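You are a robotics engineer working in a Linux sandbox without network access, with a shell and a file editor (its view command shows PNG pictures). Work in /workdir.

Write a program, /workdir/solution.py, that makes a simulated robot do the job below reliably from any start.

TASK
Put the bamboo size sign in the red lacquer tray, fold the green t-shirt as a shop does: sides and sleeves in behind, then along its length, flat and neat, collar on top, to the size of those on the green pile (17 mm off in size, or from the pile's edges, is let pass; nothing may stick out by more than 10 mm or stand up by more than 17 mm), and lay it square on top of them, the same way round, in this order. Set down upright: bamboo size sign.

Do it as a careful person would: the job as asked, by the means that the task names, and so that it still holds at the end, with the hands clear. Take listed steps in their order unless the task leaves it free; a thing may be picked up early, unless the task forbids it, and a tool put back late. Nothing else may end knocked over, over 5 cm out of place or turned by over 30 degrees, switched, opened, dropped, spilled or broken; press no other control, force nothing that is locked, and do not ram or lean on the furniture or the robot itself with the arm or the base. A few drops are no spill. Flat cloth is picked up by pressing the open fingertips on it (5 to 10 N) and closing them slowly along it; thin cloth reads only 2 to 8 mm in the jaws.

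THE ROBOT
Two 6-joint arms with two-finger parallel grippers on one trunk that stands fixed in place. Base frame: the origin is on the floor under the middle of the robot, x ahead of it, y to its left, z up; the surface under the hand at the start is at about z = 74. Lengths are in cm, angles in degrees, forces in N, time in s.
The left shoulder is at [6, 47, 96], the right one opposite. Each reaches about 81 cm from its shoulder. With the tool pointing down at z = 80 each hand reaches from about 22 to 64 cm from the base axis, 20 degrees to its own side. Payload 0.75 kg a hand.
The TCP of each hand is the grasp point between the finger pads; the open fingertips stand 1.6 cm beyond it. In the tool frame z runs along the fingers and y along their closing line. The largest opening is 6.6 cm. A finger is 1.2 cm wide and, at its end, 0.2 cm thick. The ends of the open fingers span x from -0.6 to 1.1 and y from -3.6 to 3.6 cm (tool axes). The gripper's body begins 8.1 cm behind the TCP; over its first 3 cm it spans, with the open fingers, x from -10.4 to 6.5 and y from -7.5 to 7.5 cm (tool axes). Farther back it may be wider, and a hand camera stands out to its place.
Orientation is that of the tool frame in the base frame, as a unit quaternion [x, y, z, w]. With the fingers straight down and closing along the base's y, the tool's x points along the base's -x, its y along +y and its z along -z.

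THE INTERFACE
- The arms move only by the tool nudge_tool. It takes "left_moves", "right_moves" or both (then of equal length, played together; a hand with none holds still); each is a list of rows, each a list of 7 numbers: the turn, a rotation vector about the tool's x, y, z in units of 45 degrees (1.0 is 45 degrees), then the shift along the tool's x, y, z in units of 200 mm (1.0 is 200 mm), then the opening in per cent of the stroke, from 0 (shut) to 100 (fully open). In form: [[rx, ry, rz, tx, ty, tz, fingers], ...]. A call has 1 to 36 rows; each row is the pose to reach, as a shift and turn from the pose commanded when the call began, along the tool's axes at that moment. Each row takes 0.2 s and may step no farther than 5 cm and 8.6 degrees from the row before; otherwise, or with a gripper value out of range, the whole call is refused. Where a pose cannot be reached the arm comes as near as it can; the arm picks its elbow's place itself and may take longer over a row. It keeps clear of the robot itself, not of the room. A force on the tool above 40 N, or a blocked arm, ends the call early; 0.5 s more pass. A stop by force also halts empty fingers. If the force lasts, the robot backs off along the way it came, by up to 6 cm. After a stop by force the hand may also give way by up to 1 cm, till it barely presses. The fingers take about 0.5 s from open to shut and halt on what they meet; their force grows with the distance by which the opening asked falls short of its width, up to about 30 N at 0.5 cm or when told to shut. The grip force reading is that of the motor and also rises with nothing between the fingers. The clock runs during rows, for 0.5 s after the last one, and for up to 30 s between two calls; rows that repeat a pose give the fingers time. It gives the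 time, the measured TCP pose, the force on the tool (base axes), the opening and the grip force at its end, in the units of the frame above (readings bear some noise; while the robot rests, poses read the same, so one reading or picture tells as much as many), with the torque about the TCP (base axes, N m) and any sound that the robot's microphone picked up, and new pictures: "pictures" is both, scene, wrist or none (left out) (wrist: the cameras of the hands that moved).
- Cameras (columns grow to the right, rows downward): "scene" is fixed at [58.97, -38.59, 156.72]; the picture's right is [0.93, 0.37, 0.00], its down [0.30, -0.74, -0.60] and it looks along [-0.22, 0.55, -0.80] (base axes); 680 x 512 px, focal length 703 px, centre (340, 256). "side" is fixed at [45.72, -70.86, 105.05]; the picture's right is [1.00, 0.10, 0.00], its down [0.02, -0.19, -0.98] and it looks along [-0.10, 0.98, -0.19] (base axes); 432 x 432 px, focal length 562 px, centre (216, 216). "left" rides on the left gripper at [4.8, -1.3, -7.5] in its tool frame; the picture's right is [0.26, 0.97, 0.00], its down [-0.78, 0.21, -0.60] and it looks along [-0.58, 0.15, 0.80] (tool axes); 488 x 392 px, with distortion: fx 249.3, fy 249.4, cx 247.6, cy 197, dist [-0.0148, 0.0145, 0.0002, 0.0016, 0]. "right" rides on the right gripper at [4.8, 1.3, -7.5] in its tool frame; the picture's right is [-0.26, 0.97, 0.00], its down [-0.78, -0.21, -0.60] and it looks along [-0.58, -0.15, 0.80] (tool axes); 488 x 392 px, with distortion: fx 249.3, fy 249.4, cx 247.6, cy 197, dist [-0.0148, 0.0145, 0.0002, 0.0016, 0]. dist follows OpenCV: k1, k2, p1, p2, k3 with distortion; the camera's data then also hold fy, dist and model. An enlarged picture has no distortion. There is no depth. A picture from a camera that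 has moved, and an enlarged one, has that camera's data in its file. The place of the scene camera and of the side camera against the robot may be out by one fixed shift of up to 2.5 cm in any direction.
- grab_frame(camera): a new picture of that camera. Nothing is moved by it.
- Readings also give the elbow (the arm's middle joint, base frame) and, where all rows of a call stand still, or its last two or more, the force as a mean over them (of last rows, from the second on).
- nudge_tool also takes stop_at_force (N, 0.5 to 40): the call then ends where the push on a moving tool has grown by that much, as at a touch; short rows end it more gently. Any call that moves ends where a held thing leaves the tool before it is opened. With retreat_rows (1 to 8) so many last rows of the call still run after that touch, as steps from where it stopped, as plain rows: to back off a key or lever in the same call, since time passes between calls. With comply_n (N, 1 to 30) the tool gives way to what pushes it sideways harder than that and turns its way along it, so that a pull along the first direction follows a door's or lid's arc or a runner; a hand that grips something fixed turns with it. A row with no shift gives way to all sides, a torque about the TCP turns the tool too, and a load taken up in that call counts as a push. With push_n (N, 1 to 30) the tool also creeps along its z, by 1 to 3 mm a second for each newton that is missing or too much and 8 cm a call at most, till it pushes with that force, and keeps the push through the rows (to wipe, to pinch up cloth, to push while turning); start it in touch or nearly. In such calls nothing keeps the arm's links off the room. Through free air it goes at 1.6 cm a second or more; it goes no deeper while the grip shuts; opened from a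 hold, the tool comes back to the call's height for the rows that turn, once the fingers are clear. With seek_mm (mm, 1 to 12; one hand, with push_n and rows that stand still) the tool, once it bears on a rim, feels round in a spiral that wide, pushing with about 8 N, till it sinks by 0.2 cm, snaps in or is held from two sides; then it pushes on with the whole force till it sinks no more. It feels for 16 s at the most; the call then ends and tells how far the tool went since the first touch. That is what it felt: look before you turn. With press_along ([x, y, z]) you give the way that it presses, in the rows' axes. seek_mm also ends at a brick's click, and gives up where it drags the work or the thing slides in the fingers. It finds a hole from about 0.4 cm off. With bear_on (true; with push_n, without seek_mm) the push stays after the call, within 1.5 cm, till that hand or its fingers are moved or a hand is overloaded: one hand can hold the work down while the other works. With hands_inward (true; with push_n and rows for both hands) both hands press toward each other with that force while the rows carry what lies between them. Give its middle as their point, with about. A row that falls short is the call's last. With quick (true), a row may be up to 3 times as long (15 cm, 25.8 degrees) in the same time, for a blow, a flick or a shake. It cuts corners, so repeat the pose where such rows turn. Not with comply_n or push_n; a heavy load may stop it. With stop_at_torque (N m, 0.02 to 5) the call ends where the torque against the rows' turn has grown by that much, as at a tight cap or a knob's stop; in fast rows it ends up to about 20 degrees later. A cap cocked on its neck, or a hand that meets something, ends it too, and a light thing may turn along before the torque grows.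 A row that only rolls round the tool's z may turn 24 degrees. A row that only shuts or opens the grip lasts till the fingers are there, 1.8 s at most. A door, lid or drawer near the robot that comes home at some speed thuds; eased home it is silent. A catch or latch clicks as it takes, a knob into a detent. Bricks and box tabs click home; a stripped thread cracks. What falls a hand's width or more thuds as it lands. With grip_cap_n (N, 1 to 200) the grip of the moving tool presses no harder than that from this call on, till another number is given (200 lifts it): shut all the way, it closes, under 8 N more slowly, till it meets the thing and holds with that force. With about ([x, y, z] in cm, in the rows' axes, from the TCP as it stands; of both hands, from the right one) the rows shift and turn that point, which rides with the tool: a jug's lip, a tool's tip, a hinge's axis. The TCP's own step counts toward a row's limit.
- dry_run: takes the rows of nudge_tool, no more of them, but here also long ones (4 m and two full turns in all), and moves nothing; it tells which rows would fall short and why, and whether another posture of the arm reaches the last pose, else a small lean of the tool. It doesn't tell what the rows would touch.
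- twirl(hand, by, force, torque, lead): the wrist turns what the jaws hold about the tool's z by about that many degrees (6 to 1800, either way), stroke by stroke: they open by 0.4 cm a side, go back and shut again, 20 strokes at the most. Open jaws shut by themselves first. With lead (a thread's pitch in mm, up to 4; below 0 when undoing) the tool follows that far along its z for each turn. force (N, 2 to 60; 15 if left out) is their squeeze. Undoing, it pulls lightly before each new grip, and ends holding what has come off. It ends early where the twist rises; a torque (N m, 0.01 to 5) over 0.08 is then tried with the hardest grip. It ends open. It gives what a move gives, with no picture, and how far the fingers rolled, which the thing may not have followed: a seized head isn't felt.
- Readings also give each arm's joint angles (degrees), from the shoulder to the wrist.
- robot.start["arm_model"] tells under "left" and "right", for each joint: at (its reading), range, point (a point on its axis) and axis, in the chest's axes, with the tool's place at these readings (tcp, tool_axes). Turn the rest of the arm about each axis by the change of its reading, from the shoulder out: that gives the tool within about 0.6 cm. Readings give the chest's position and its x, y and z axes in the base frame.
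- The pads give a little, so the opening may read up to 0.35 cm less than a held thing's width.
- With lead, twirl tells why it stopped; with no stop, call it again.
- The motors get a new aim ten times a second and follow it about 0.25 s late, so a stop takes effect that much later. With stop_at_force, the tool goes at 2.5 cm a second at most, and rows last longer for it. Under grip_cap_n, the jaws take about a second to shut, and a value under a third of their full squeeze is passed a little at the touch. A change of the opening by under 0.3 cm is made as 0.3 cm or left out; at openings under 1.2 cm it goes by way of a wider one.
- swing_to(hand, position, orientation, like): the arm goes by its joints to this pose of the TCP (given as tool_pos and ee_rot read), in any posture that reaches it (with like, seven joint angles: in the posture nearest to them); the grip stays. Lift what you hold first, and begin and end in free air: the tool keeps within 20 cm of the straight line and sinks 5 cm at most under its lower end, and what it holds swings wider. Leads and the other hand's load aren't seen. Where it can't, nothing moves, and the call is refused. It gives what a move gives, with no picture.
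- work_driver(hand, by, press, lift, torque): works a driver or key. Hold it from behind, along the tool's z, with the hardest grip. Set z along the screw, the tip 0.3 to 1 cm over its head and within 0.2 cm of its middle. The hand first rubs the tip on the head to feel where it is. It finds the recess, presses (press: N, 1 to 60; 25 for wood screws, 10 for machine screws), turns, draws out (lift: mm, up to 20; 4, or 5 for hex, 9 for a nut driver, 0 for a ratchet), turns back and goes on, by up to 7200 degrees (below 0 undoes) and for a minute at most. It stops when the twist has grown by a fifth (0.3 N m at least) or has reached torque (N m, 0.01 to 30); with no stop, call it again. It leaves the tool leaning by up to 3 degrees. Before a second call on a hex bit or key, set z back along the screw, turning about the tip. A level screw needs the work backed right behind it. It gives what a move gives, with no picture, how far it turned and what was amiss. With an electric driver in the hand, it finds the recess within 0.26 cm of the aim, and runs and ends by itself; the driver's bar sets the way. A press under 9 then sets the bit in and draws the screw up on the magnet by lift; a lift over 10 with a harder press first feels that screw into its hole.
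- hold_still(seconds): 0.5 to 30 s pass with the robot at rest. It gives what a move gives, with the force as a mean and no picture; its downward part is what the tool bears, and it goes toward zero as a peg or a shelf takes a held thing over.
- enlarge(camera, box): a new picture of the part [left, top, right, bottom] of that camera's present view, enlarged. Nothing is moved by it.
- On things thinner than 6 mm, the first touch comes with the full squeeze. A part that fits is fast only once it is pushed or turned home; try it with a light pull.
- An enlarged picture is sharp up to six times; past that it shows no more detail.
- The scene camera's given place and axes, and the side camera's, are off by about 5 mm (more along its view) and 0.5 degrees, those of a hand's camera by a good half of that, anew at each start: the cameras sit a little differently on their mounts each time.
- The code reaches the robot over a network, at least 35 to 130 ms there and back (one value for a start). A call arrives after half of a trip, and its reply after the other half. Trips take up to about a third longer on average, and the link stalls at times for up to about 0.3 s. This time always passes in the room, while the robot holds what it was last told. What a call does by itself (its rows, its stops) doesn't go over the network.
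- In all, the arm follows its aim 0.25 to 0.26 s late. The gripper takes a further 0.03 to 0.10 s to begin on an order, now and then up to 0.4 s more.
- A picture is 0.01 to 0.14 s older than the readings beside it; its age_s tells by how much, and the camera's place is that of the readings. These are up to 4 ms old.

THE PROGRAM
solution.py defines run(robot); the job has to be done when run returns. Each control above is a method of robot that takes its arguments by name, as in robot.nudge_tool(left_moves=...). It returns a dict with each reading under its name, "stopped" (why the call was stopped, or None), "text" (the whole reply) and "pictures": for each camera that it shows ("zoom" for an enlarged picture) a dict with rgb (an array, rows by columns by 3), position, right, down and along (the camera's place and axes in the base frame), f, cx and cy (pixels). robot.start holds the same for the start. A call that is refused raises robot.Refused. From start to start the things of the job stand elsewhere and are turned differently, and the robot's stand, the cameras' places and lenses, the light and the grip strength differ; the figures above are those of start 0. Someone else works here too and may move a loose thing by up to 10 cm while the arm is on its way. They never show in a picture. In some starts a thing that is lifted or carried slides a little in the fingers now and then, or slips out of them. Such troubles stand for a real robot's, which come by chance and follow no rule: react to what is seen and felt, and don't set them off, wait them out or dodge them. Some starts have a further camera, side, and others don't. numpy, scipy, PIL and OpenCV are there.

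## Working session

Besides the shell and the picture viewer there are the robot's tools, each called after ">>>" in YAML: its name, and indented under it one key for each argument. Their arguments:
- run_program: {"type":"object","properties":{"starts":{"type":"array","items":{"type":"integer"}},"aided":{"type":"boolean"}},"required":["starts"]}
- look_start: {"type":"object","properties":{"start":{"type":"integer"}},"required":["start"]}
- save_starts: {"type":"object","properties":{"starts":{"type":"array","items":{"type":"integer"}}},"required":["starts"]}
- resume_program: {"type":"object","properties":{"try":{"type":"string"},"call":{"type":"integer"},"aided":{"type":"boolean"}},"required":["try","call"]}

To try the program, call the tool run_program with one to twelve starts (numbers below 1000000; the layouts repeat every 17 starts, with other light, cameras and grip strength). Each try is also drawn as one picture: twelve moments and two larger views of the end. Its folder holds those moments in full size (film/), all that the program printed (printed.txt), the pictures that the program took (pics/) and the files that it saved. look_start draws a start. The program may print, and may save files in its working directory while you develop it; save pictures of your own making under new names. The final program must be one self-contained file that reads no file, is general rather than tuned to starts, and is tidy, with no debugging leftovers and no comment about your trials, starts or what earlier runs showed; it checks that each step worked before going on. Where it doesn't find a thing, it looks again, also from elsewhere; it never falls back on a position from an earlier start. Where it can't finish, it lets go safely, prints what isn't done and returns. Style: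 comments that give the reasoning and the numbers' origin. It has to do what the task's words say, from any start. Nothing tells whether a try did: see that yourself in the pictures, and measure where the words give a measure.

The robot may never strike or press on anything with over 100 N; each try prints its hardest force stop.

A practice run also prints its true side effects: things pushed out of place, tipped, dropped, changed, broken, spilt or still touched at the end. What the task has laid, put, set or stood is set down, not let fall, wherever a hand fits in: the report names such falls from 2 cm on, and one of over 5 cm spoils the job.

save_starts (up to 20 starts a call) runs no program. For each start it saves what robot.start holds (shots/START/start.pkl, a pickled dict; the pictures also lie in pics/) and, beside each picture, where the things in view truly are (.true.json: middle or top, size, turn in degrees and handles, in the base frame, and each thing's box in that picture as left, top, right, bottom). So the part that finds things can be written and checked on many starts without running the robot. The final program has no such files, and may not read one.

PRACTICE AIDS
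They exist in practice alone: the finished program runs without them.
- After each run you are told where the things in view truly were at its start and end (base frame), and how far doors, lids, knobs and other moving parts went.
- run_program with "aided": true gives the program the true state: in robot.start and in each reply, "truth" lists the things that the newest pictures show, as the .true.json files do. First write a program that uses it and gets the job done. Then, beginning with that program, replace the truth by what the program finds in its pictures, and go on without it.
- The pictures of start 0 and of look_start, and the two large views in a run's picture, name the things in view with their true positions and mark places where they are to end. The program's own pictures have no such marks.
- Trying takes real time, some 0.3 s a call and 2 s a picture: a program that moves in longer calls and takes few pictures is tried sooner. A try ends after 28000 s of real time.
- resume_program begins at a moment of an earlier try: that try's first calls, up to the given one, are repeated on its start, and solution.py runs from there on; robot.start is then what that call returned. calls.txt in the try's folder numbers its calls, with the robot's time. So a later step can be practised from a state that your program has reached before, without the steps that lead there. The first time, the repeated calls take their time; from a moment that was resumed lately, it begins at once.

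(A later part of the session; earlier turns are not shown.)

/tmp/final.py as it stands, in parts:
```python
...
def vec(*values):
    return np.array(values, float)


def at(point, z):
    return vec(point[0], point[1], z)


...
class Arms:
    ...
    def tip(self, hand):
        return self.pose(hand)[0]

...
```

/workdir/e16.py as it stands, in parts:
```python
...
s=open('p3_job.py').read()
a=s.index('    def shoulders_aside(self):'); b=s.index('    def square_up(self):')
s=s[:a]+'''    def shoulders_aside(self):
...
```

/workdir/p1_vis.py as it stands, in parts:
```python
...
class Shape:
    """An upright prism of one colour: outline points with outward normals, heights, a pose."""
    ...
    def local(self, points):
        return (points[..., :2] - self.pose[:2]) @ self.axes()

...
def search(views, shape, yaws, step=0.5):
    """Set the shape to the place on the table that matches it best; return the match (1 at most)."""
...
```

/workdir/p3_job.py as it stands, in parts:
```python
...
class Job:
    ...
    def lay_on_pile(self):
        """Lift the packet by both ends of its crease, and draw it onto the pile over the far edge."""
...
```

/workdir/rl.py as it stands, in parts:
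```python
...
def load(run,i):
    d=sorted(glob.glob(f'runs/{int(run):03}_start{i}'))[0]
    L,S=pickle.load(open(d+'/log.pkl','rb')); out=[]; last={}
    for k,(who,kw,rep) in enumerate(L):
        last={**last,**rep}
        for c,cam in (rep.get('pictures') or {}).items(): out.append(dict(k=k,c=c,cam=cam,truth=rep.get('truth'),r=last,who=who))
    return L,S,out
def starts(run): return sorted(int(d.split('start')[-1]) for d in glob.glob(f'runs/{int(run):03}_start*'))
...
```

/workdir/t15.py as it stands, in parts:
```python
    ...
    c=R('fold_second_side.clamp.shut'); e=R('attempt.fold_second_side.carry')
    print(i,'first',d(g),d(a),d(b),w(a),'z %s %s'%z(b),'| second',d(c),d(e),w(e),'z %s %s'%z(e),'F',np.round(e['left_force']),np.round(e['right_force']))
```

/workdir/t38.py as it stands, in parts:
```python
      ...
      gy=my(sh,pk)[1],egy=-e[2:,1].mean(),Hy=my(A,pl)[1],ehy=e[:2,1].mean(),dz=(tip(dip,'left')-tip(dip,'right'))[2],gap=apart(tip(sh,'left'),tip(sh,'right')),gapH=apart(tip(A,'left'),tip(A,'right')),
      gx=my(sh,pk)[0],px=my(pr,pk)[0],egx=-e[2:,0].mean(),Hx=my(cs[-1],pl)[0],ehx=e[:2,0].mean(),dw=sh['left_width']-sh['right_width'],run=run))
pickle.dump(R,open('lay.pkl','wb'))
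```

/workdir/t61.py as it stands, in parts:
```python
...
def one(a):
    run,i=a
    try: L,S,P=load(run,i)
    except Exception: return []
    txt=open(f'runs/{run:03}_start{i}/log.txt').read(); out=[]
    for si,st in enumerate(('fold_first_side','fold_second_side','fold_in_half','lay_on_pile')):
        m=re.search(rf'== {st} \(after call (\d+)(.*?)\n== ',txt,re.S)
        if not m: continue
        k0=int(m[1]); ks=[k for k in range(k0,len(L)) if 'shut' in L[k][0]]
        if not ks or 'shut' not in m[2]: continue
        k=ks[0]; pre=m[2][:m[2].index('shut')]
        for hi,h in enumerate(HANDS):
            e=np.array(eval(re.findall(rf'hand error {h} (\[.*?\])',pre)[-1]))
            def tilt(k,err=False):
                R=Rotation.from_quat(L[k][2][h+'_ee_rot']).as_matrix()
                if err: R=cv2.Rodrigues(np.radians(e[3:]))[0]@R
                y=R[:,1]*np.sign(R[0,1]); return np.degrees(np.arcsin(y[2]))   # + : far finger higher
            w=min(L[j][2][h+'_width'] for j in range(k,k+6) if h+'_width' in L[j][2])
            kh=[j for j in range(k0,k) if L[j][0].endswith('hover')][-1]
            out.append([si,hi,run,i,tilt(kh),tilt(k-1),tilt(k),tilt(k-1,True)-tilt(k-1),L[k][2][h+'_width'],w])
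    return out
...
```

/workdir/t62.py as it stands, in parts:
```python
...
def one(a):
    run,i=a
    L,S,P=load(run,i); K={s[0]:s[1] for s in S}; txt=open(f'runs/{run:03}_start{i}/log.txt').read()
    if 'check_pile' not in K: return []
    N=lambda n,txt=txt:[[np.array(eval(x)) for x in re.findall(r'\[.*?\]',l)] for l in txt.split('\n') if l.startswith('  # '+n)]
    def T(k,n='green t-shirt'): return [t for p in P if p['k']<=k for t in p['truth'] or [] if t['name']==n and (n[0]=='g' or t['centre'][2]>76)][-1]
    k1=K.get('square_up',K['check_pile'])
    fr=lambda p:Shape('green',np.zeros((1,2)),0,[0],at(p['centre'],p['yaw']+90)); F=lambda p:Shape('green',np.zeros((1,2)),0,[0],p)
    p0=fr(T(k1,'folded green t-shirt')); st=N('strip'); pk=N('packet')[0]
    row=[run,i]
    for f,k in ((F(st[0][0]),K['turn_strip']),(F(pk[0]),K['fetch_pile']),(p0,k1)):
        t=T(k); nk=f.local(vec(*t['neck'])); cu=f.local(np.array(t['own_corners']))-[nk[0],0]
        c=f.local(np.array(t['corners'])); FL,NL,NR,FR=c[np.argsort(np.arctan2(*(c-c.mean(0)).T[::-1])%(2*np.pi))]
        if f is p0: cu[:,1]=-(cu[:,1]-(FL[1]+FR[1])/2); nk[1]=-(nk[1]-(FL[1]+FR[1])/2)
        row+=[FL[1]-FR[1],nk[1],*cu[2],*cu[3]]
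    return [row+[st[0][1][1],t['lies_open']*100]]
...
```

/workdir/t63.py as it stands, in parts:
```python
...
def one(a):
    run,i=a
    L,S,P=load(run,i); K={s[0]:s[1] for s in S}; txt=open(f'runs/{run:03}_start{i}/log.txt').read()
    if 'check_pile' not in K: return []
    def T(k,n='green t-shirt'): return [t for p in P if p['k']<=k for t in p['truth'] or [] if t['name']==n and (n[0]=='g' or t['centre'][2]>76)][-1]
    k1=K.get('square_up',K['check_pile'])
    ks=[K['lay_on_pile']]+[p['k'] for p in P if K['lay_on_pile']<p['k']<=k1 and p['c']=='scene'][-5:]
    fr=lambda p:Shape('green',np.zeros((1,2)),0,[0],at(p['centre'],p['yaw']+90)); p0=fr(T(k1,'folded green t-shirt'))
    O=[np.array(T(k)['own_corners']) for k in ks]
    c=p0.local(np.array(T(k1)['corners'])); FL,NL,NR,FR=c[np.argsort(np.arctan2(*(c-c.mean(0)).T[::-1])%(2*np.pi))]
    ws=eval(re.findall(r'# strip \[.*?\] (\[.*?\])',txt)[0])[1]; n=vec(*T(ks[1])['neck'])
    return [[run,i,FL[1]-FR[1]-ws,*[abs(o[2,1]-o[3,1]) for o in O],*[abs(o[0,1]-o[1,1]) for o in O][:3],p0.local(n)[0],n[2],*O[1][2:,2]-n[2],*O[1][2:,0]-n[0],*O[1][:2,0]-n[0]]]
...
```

View /workdir/v/a.jpg

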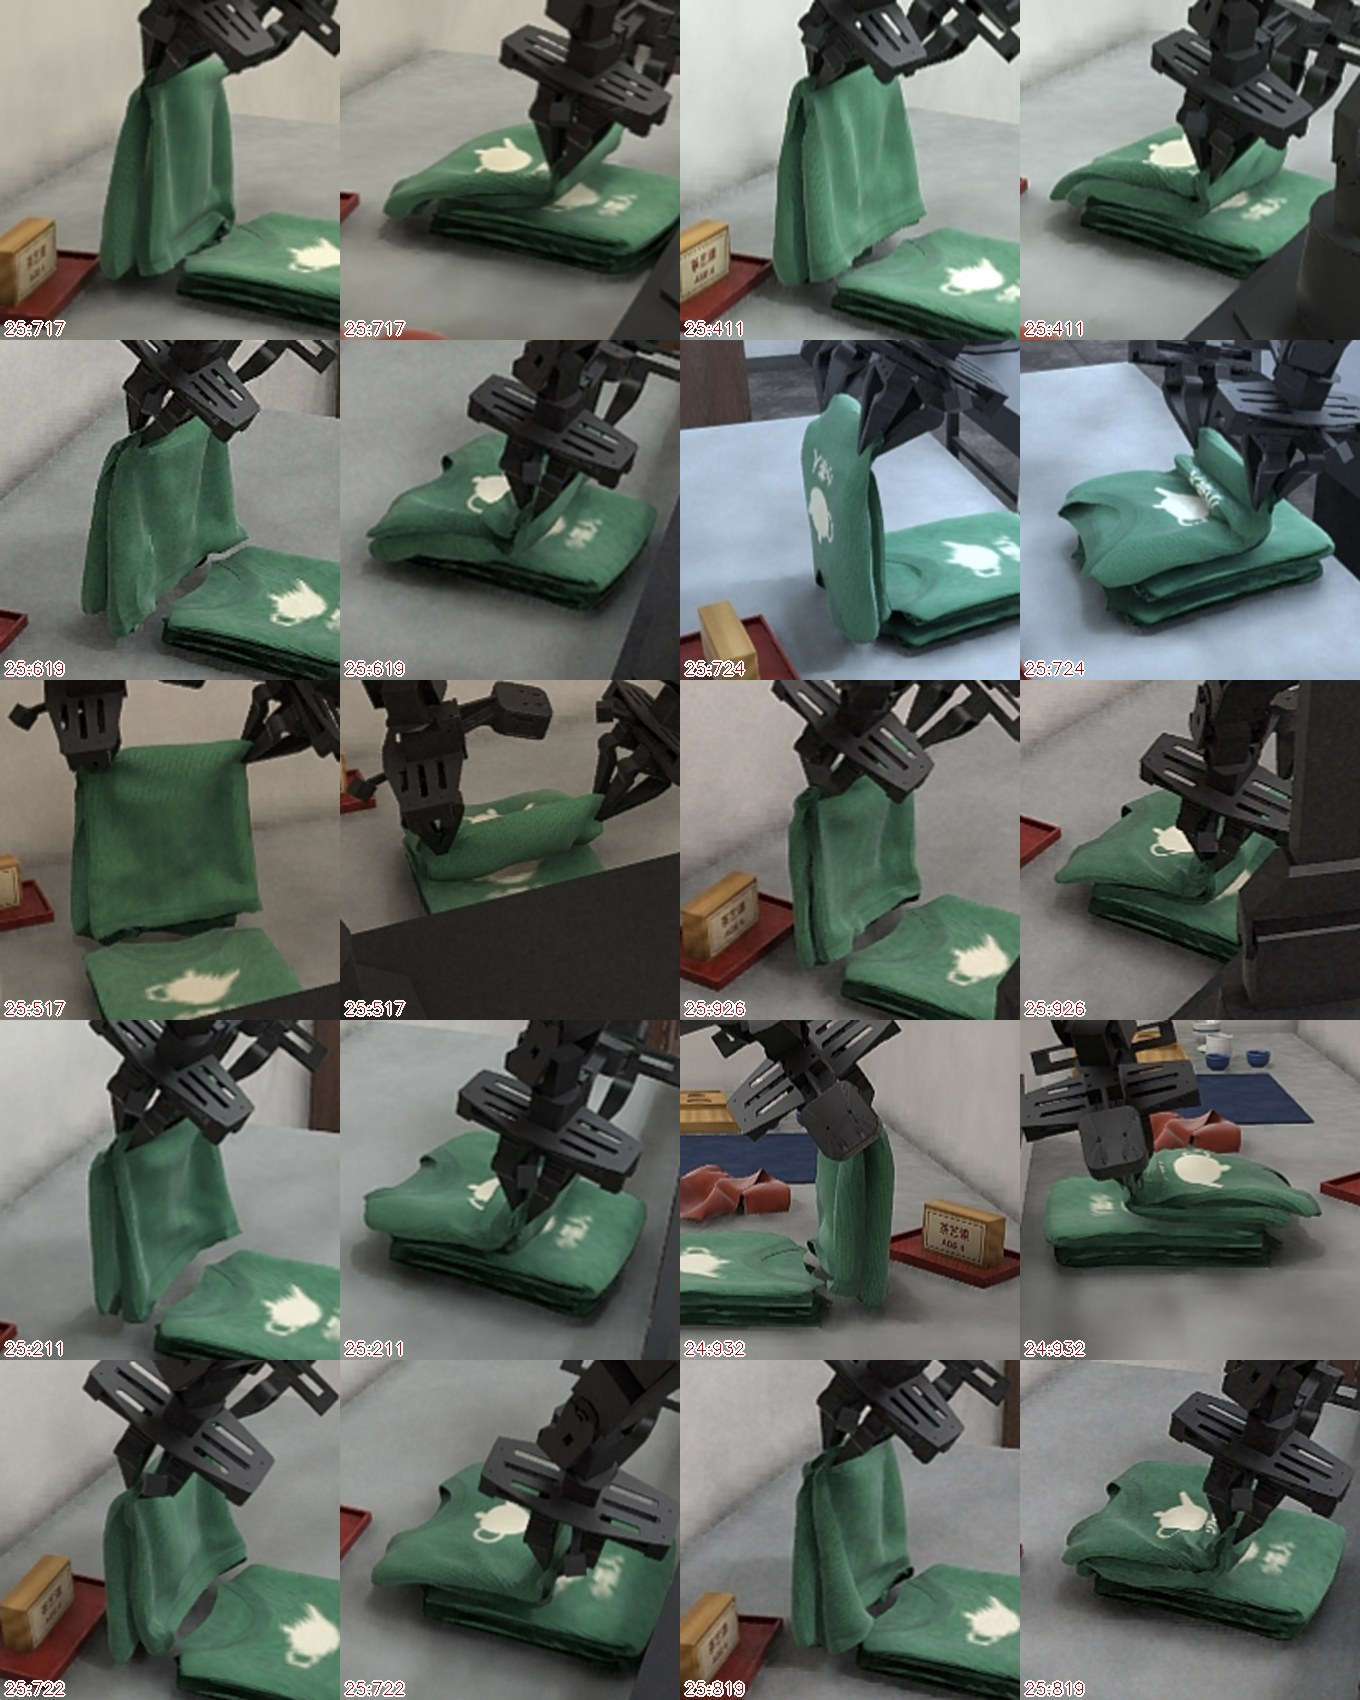

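```bash
cd /workdir && cat > t65.py <<'EOF'
from rl import *
import re,pickle,itertools
from multiprocessing import Pool
np.set_printoptions(suppress=True,linewidth=250,precision=1,threshold=9999)
def one(a):
    run,i=a
    L,S,P=load(run,i); K={s[0]:s[1] for s in S}; txt=open(f'runs/{run:03}_start{i}/log.txt').read()
    if 'check_pile' not in K or not P[0]['truth']: return []
    sec=re.search(r'== lay_on_pile(.*?)\n== ',txt,re.S)[1]
    N=lambda n,txt=txt:[[np.array(eval(x)) for x in re.findall(r'\[.*?\]',l)] for l in txt.split('\n') if l.startswith('  # '+n)]
    def T(k,n='green t-shirt'): return [t for p in P if p['k']<=k for t in p['truth'] or [] if t['name']==n and (n[0]=='g' or t['centre'][2]>76)][-1]
    k1=K.get('square_up',K['check_pile'])
    fr=lambda p:Shape('green',np.zeros((1,2)),0,[0],at(p['centre'],p['yaw']+90)); F=lambda p:Shape('green',np.zeros((1,2)),0,[0],p)
    p0=fr(T(k1,'folded green t-shirt')); pk=F(N('packet')[0][0])
    t=T(K['fetch_pile']); nk=pk.local(vec(*t['neck'])); cu=pk.local(np.array(t['own_corners']))
    e=T(k1); ne=p0.local(vec(*e['neck'])); ce=p0.local(np.array(e['own_corners']))
    c=p0.local(np.array(e['corners'])); FL,NL,NR,FR=c[np.argsort(np.arctan2(*(c-c.mean(0)).T[::-1])%(2*np.pi))]
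    d=(ce[2:,0]-ne[0])-(cu[2:,0]-nk[0]); g=N('grips',sec)[-1]; he=[h[0] for h in N('hand error',sec)]
    ks=[k for k in range(K['lay_on_pile'],k1) if 'carry' in L[k][0]]; r=L[ks[2]][2]; r0=L[[k for k in range(K['lay_on_pile'],k1) if 'shut' in L[k][0]][-1]][2]
    sep=lambda r,a,b:np.linalg.norm((tip(r,'left')+a[:3]-tip(r,'right')-b[:3])[:2])
    return [[run,i%17,*d,abs(cu[2,1]-cu[3,1])-abs(ce[2,1]-ce[3,1]),FL[1]-FR[1]-N('strip')[0][1][1],nk[0],*cu[2],*cu[3],*g[0],*g[1],10*r['left_width'],10*r['right_width'],sep(r,he[0],he[1])-sep(r0,he[-2],he[-1]),he[0][5],he[1][5],L[ks[3]][2]['time']-r0['time'],t['top_z']-74,r['left_force'][1]-r['right_force'][1]]]
R=np.array(sum(Pool(6).map(one,[(r,i) for r in (19,21,22,23,24,25) for i in starts(r)]),[])); pickle.dump(R,open('t65.pkl','wb'))
names='run lay d1 d2 dsep dw len c1a c1b c2a c2b gla glb gra grb wl wr str yawl yawr time top F'.split()
print(' '+' '.join(n.rjust(4) for n in names)); o=np.argsort(R[:,4]); print(R[o[:8]]); print(R[o[-10:]]); print('',R.mean(0))
def reg(Y,x):
    X=np.c_[R[:,[names.index(k) for k in x]],np.ones(len(R))]; c=np.linalg.lstsq(X,Y,rcond=None)[0]; return (Y-X@c).std().round(2).item(),x,c.round(2).tolist()
for y in (2,3,4,5):
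    Y=R[:,y]; print(names[y],Y.std().round(2),len(Y))
    for n in (1,2,3): print(*sorted(reg(Y,x) for x in itertools.combinations(names[6:],n))[:2 if n>1 else 3])
print({int(l):R[R[:,1]==l,4].round(1).tolist() for l in range(17)})
EOF
python3 t65.py
```

```text
  run  lay   d1   d2 dsep   dw  len  c1a  c1b  c2a  c2b  gla  glb  gra  grb   wl   wr  str yawl yawr time  top    F
[[24.  16.   0.4  2.6 -0.4  2.3 20.4 11.8 -6.1 12.7  3.7  4.1 -6.9  4.8  5.6  8.   7.2  1.1 -5.3  2.6 12.   4.3  9.3]
 [22.   9.  -0.2  1.  -0.2 -0.4 20.8 11.1 -6.8 11.4  4.   4.3 -6.7  3.9  6.9  7.5  7.5  0.4  1.4  1.7 12.2  4.4 11.3]
 [21.  14.   0.7  1.5  0.3  0.2 21.6 11.7 -6.3 12.9  4.4  4.2 -6.4  3.9  6.9  7.   7.   1.1 -1.1  0.4 11.5  4.1  7.9]
 [24.  10.  -0.1  1.3  0.3  1.6 21.  12.1 -6.6 13.   3.8  4.2 -6.7  4.   6.9  7.5  7.8  0.6 -0.4  2.  12.9  3.8 10.2]
 [19.   0.  -0.7  1.2  0.4 -0.2 21.3 12.2 -5.9 13.5  4.5  4.4 -6.   4.3  5.9  6.9  6.9  0.8  1.5  2.1 12.2  3.8  4.2]
 [19.   8.   1.1  0.6  0.4 -0.2 21.6 11.9 -7.8 14.2  4.5  4.5 -5.7  4.5  5.5  7.1  7.6  1.4  0.2 -0.2 12.5  4.  -5. ]
 [24.  14.  -0.6  0.5  0.4 -0.2 21.3 13.2 -4.7 13.4  6.8  4.4 -6.7  4.5  6.4  7.   7.2  0.9 -1.5  0.2 12.6  3.6 11.9]
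 [25.  10.  -0.1  0.2  0.4 -0.2 21.3 12.6 -6.9 14.2  6.1  4.2 -5.6  3.7  7.9  7.2  6.5  0.8  0.1  2.4 12.5  4.  11. ]]
[[22.   0.   0.   2.4  3.1  0.8 21.1 12.  -5.3 13.8  6.   4.  -6.4  4.3  6.3  7.   6.6  1.2  1.8  1.8 12.3  3.6 -5.4]
 [23.   2.   0.5  3.3  3.2  1.9 21.9 11.5 -6.2 13.8  6.7  4.4 -6.2  4.5  5.7  7.3  7.5  0.8  4.9 -1.4 12.8  4.4 -3.4]
 [25.   3.   1.6  2.1  3.3  1.3 20.6 10.  -6.2 13.3  5.7  3.8 -6.2  4.7  6.7  6.4  7.6  0.5 -4.8  0.1 11.9  4.7 10.4]
 [21.   0.   1.5  2.4  3.5  0.7 21.1 11.2 -5.8 13.9  6.5  4.2 -6.5  4.2  6.6  7.   7.5  0.6  2.1  2.  10.7  4.1 -4.1]
 [19.  12.   1.1  3.1  4.2  1.3 20.9 11.1 -7.1 13.4  5.9  4.3 -6.   4.2  6.3  7.2  7.2  0.1  3.2 -0.3 12.1  4.  -0.1]
 [23.   3.   2.6  1.3  4.2  3.3 22.2 12.7 -3.1 16.1  6.2  3.7 -6.8  4.7  6.2  6.2  6.2  2.2 -4.4  0.6 12.4  4.3  9.1]
 [25.   7.   0.5  4.3  4.3  1.9 21.1 11.6 -5.2 13.   5.   3.7 -6.   3.8  7.4  7.1  7.1  1.5  0.1  1.3 11.8  5.2 11. ]
 [25.   3.   4.   1.8  4.4  3.1 21.8 11.9 -5.5 13.9  6.6  3.9 -6.1  5.1  6.5  6.2  6.2  1.4 -5.6  0.2 12.5  4.8  4.2]
 [22.   6.   1.1  2.6  4.6  0.7 21.9 13.  -5.  14.2  6.   4.1 -6.5  4.4  6.3  7.4  7.4  1.2  2.7 -1.6 12.3  3.9 -5. ]
 [25.   3.   3.5  2.4  5.7  3.  21.2 12.4 -5.1 13.9  7.3  3.7 -5.9  4.9  6.6  6.9  6.4  2.4 -4.2  0.7 12.2  3.6  8.3]]
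 [22.3  7.6  0.6  1.9  1.9  0.6 21.3 11.7 -6.1 13.7  5.8  4.1 -6.4  4.3  6.4  7.   7.2  1.1  0.   0.6 12.   4.1  3.7]
d1 1.02 69
(0.97, ('wl',), [-0.48, 3.93]) (0.97, ('wr',), [-0.67, 5.45]) (1.0, ('c2a',), [0.27, -3.15])
(0.93, ('wl', 'wr'), [-0.43, -0.6, 7.94]) (0.95, ('gra', 'wr'), [0.68, -0.72, 2.85])
(0.91, ('gra', 'grb', 'wl'), [1.4, 0.72, -0.45, -6.93]) (0.91, ('gra', 'wl', 'wr'), [0.57, -0.4, -0.65, 5.56])
d2 0.92 69
(0.87, ('top',), [0.69, -0.9]) (0.9, ('len',), [0.36, -5.76]) (0.91, ('c1b',), [0.17, 2.98])
(0.86, ('c1b', 'top'), [0.15, 0.67, 0.1]) (0.86, ('glb', 'top'), [-0.32, 0.66, -2.82])
(0.83, ('len', 'c2a', 'top'), [0.7, -0.38, 0.63, -10.46]) (0.85, ('c1b', 'wr', 'top'), [0.18, 0.33, 0.69, -2.2])
dsep 1.21 69
(1.09, ('c1b',), [0.62, 5.72]) (1.11, ('c2b',), [0.6, -1.58]) (1.15, ('gra',), [1.23, -3.4])
(0.98, ('c1b', 'c2b'), [0.61, 0.58, 2.26]) (1.05, ('c1b', 'c2a'), [0.59, 0.34, 0.83])
(0.95, ('c1b', 'c2b', 'yawr'), [0.64, 0.56, -0.13, 2.62]) (0.96, ('c1b', 'c2b', 'gla'), [0.53, 0.62, -0.74, 4.67])
dw 1.15 69
(1.02, ('str',), [1.04, -0.52]) (1.08, ('gra',), [1.28, -4.93]) (1.09, ('gla',), [-1.32, 6.09])
(0.94, ('gra', 'grb'), [2.94, 1.28, -20.26]) (0.96, ('gla', 'str'), [-1.25, 1.01, 4.69])
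(0.89, ('gra', 'grb', 'str'), [2.39, 1.08, 0.67, -17.31]) (0.9, ('glb', 'gra', 'grb'), [-0.73, 2.91, 1.24, -24.51])
{0: [0.4, 3.5, 3.1, 0.8, 2.2], 1: [1.2, 2.3], 2: [2.8, 1.2, 3.2, 2.2], 3: [0.7, 4.2, 1.9, 4.4, 5.7, 3.3], 4: [0.8, 2.4, 3.0, 2.0, 2.4], 5: [2.3, 1.7, 2.9], 6: [4.6, 3.0, 2.7], 7: [1.7, 1.7, 1.4, 1.4, 0.5, 4.3, 1.1, 1.6], 8: [0.4, 1.2, 1.6, 0.8, 1.4, 1.8, 1.7, 1.2], 9: [-0.2], 10: [1.9, 1.2, 2.3, 0.3, 0.4], 11: [2.4], 12: [4.2, 1.8, 0.6, 0.9], 13: [1.4, 0.8], 14: [1.3, 0.3, 0.9, 0.4], 15: [1.3, 2.6, 2.1], 16: [1.9, 1.2, 2.4, 2.8, -0.4]}
```

```bash
cd /workdir && ls -la | head -150 && cat build.sh final.py var.py && wc -l p0_head.py p1_vis.py p2_arm.py p3_job.py
```

```text
total 52380
drwxr-xr-x   8 agent agent     4096 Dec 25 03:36 .
drwxr-xr-x  22 root  root      4096 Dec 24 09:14 ..
-rw-r--r--   1 agent agent     5757 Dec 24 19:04 apex.pkl
-rw-r--r--   1 agent agent       73 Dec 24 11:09 build.sh
-rw-r--r--   1 agent agent      861 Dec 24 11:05 c1.py
-rw-r--r--   1 agent agent     3317 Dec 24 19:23 c2.py
-rw-r--r--   1 agent agent     1464 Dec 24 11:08 c3.py
-rw-r--r--   1 agent agent     2342 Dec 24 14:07 chain.py
-rw-r--r--   1 agent agent     2463 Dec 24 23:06 dev.py
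-rw-r--r--   1 agent agent     3064 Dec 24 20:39 e10.py
-rw-r--r--   1 agent agent     4036 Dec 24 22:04 e11.py
-rw-r--r--   1 agent agent     4076 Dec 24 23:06 e12.py
-rw-r--r--   1 agent agent      686 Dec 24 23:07 e13.py
-rw-r--r--   1 agent agent     2513 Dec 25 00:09 e14.py
-rw-r--r--   1 agent agent     2702 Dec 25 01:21 e15.py
-rw-r--r--   1 agent agent     1692 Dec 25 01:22 e16.py
-rw-r--r--   1 agent agent     2641 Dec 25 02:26 e17.py
-rw-r--r--   1 agent agent     2973 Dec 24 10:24 e5.py
-rw-r--r--   1 agent agent     1392 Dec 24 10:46 e6.py
-rw-r--r--   1 agent agent      508 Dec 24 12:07 e7.py
-rw-r--r--   1 agent agent     9149 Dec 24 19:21 e8.py
-rw-r--r--   1 agent agent      583 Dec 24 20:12 e9.py
-rw-r--r--   1 agent agent      222 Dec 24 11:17 ed.py
-rw-r--r--   1 agent agent     1322 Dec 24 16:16 ends.py
-rw-r--r--   1 agent agent     1041 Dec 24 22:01 endtruth.py
-rw-r--r--   1 agent agent     1330 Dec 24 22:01 endu.py
-rw-r--r--   1 agent agent     1262 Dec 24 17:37 fin.py
-rw-r--r--   1 agent agent      403 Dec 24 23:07 final.py
-rw-r--r--   1 agent agent      460 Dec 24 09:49 kin.py
-rw-r--r--   1 agent agent    15187 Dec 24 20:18 lay.pkl
-rw-r--r--   1 agent agent     4447 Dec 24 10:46 lib0.py
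-rw-r--r--   1 agent agent     2365 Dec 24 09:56 lib1.py
-rw-r--r--   1 agent agent     2718 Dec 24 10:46 lib2.py
-rw-r--r--   1 agent agent     7021 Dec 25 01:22 mock.py
drwxr-xr-x   2 agent agent     4096 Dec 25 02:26 old
-rw-r--r--   1 agent agent     2296 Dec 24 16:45 p0_head.py
-rw-r--r--   1 agent agent    19719 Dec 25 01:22 p1_vis.py
-rw-r--r--   1 agent agent     6951 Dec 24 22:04 p2_arm.py
-rw-r--r--   1 agent agent    43534 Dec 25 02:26 p3_job.py
drwxr-xr-x   2 agent agent     4096 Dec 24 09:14 pics
-rw-r--r--   1 agent agent      651 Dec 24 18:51 pk.py
-rw-r--r--   1 agent agent     1664 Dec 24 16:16 rl.py
drwxr-xr-x 215 agent agent    12288 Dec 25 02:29 runs
-rw-r--r--   1 agent agent      778 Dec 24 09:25 sheet.py
drwxr-xr-x  39 agent agent     4096 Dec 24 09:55 shots
-rw-r--r--   1 agent agent 52884704 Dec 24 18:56 shut.pkl
-rw-r--r--   1 agent agent    74994 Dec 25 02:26 solution.py
drwxr-xr-x   3 agent agent     4096 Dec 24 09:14 start0
-rw-r--r--   1 agent agent      900 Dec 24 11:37 sv.py
-rw-r--r--   1 agent agent      587 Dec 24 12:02 t10.py
-rw-r--r--   1 agent agent      801 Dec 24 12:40 t11.py
-rw-r--r--   1 agent agent      503 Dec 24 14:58 t12.py
-rw-r--r--   1 agent agent      554 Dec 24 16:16 t13.py
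-rw-r--r--   1 agent agent     1106 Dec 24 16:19 t14.py
-rw-r--r--   1 agent agent      663 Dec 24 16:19 t15.py
-rw-r--r--   1 agent agent      592 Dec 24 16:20 t16.py
-rw-r--r--   1 agent agent     1216 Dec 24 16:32 t17.py
-rw-r--r--   1 agent agent     1526 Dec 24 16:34 t18.py
-rw-r--r--   1 agent agent      889 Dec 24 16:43 t19.py
-rw-r--r--   1 agent agent      588 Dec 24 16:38 t20.py
-rw-r--r--   1 agent agent     1833 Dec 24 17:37 t21.py
-rw-r--r--   1 agent agent     1214 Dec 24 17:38 t22.py
-rw-r--r--   1 agent agent     1477 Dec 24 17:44 t23.py
-rw-r--r--   1 agent agent     2243 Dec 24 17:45 t24.py
-rw-r--r--   1 agent agent      841 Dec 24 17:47 t25.py
-rw-r--r--   1 agent agent     1457 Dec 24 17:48 t26.py
-rw-r--r--   1 agent agent      844 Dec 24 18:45 t27.py
-rw-r--r--   1 agent agent     1334 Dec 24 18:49 t28.py
-rw-r--r--   1 agent agent      874 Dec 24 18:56 t29.py
-rw-r--r--   1 agent agent     2697 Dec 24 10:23 t3.py
-rw-r--r--   1 agent agent     1227 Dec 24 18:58 t30.py
-rw-r--r--   1 agent agent     2096 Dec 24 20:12 t31.py
-rw-r--r--   1 agent agent     2063 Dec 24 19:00 t32.py
-rw-r--r--   1 agent agent      625 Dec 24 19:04 t33.py
-rw-r--r--   1 agent agent     1967 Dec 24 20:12 t34.py
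-rw-r--r--   1 agent agent     2044 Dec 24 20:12 t35.py
-rw-r--r--   1 agent agent     2026 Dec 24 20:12 t36.py
-rw-r--r--   1 agent agent      261 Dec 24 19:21 t37.py
-rw-r--r--   1 agent agent     2428 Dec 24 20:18 t38.py
-rw-r--r--   1 agent agent      898 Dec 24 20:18 t39.py
-rw-r--r--   1 agent agent      785 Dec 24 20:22 t40.py
-rw-r--r--   1 agent agent      892 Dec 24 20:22 t41.py
-rw-r--r--   1 agent agent      803 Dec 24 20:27 t42.py
-rw-r--r--   1 agent agent      821 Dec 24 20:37 t43.py
-rw-r--r--   1 agent agent      189 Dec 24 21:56 t44.py
-rw-r--r--   1 agent agent     1293 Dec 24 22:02 t45.py
-rw-r--r--   1 agent agent     2487 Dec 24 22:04 t46.py
-rw-r--r--   1 agent agent      920 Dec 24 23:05 t47.py
-rw-r--r--   1 agent agent     1839 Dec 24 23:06 t48.py
-rw-r--r--   1 agent agent     1076 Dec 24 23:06 t49.py
-rw-r--r--   1 agent agent     1464 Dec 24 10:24 t5.py
-rw-r--r--   1 agent agent      725 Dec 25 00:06 t50.py
-rw-r--r--   1 agent agent     1557 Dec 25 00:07 t51.py
-rw-r--r--   1 agent agent     2138 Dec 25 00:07 t52.py
-rw-r--r--   1 agent agent     2353 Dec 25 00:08 t53.py
-rw-r--r--   1 agent agent      708 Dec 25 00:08 t54.py
-rw-r--r--   1 agent agent     1149 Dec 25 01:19 t55.py
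-rw-r--r--   1 agent agent     1632 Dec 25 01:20 t56.py
-rw-r--r--   1 agent agent     2366 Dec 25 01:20 t57.py
-rw-r--r--   1 agent agent     8089 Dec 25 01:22 t58.pkl
-rw-r--r--   1 agent agent     1887 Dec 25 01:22 t58.py
-rw-r--r--   1 agent agent      253 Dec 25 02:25 t59.py
-rw-r--r--   1 agent agent      343 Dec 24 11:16 t6.py
-rw-r--r--   1 agent agent     1020 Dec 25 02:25 t60.py
-rw-r--r--   1 agent agent    67203 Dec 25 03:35 t61.pkl
-rw-r--r--   1 agent agent     1744 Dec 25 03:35 t61.py
-rw-r--r--   1 agent agent     8073 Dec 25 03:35 t62.pkl
-rw-r--r--   1 agent agent     1589 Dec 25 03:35 t62.py
-rw-r--r--   1 agent agent     1431 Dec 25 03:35 t63.py
-rw-r--r--   1 agent agent      650 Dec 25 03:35 t64.py
-rw-r--r--   1 agent agent    12849 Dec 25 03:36 t65.pkl
-rw-r--r--   1 agent agent     2654 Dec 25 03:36 t65.py
-rw-r--r--   1 agent agent      620 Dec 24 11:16 t7.py
-rw-r--r--   1 agent agent     1413 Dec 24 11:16 t8.py
-rw-r--r--   1 agent agent     1357 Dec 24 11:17 t9.py
-rw-r--r--   1 agent agent      990 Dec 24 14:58 tops.py
drwxr-xr-x   2 agent agent     4096 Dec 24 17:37 v
-rw-r--r--   1 agent agent       31 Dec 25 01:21 var.py
-rw-r--r--   1 agent agent     2299 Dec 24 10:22 vis.py
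-rw-r--r--   1 agent agent      535 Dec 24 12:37 who.py
cat p0_head.py p1_vis.py p2_arm.py p3_job.py dev.py var.py > solution.py
"""python3 final.py [out] : the final program, without development lines"""
import re,sys
s=''.join(open(f).read().rstrip('\n')+'\n\n\n' for f in ('p0_head.py','p1_vis.py','p2_arm.py','p3_job.py')).rstrip('\n')+'\n'
s=''.join(l for l in s.splitlines(True) if not re.match(r'\s*(note|snap|stage)\(',l))
compile(s,'solution.py','exec')
open(sys.argv[1] if len(sys.argv)>1 else 'solution.py','w').write(s)


STOP_AT = None
VARIANTS = {}
   80 p0_head.py
  370 p1_vis.py
  124 p2_arm.py
  742 p3_job.py
 1316 total
```

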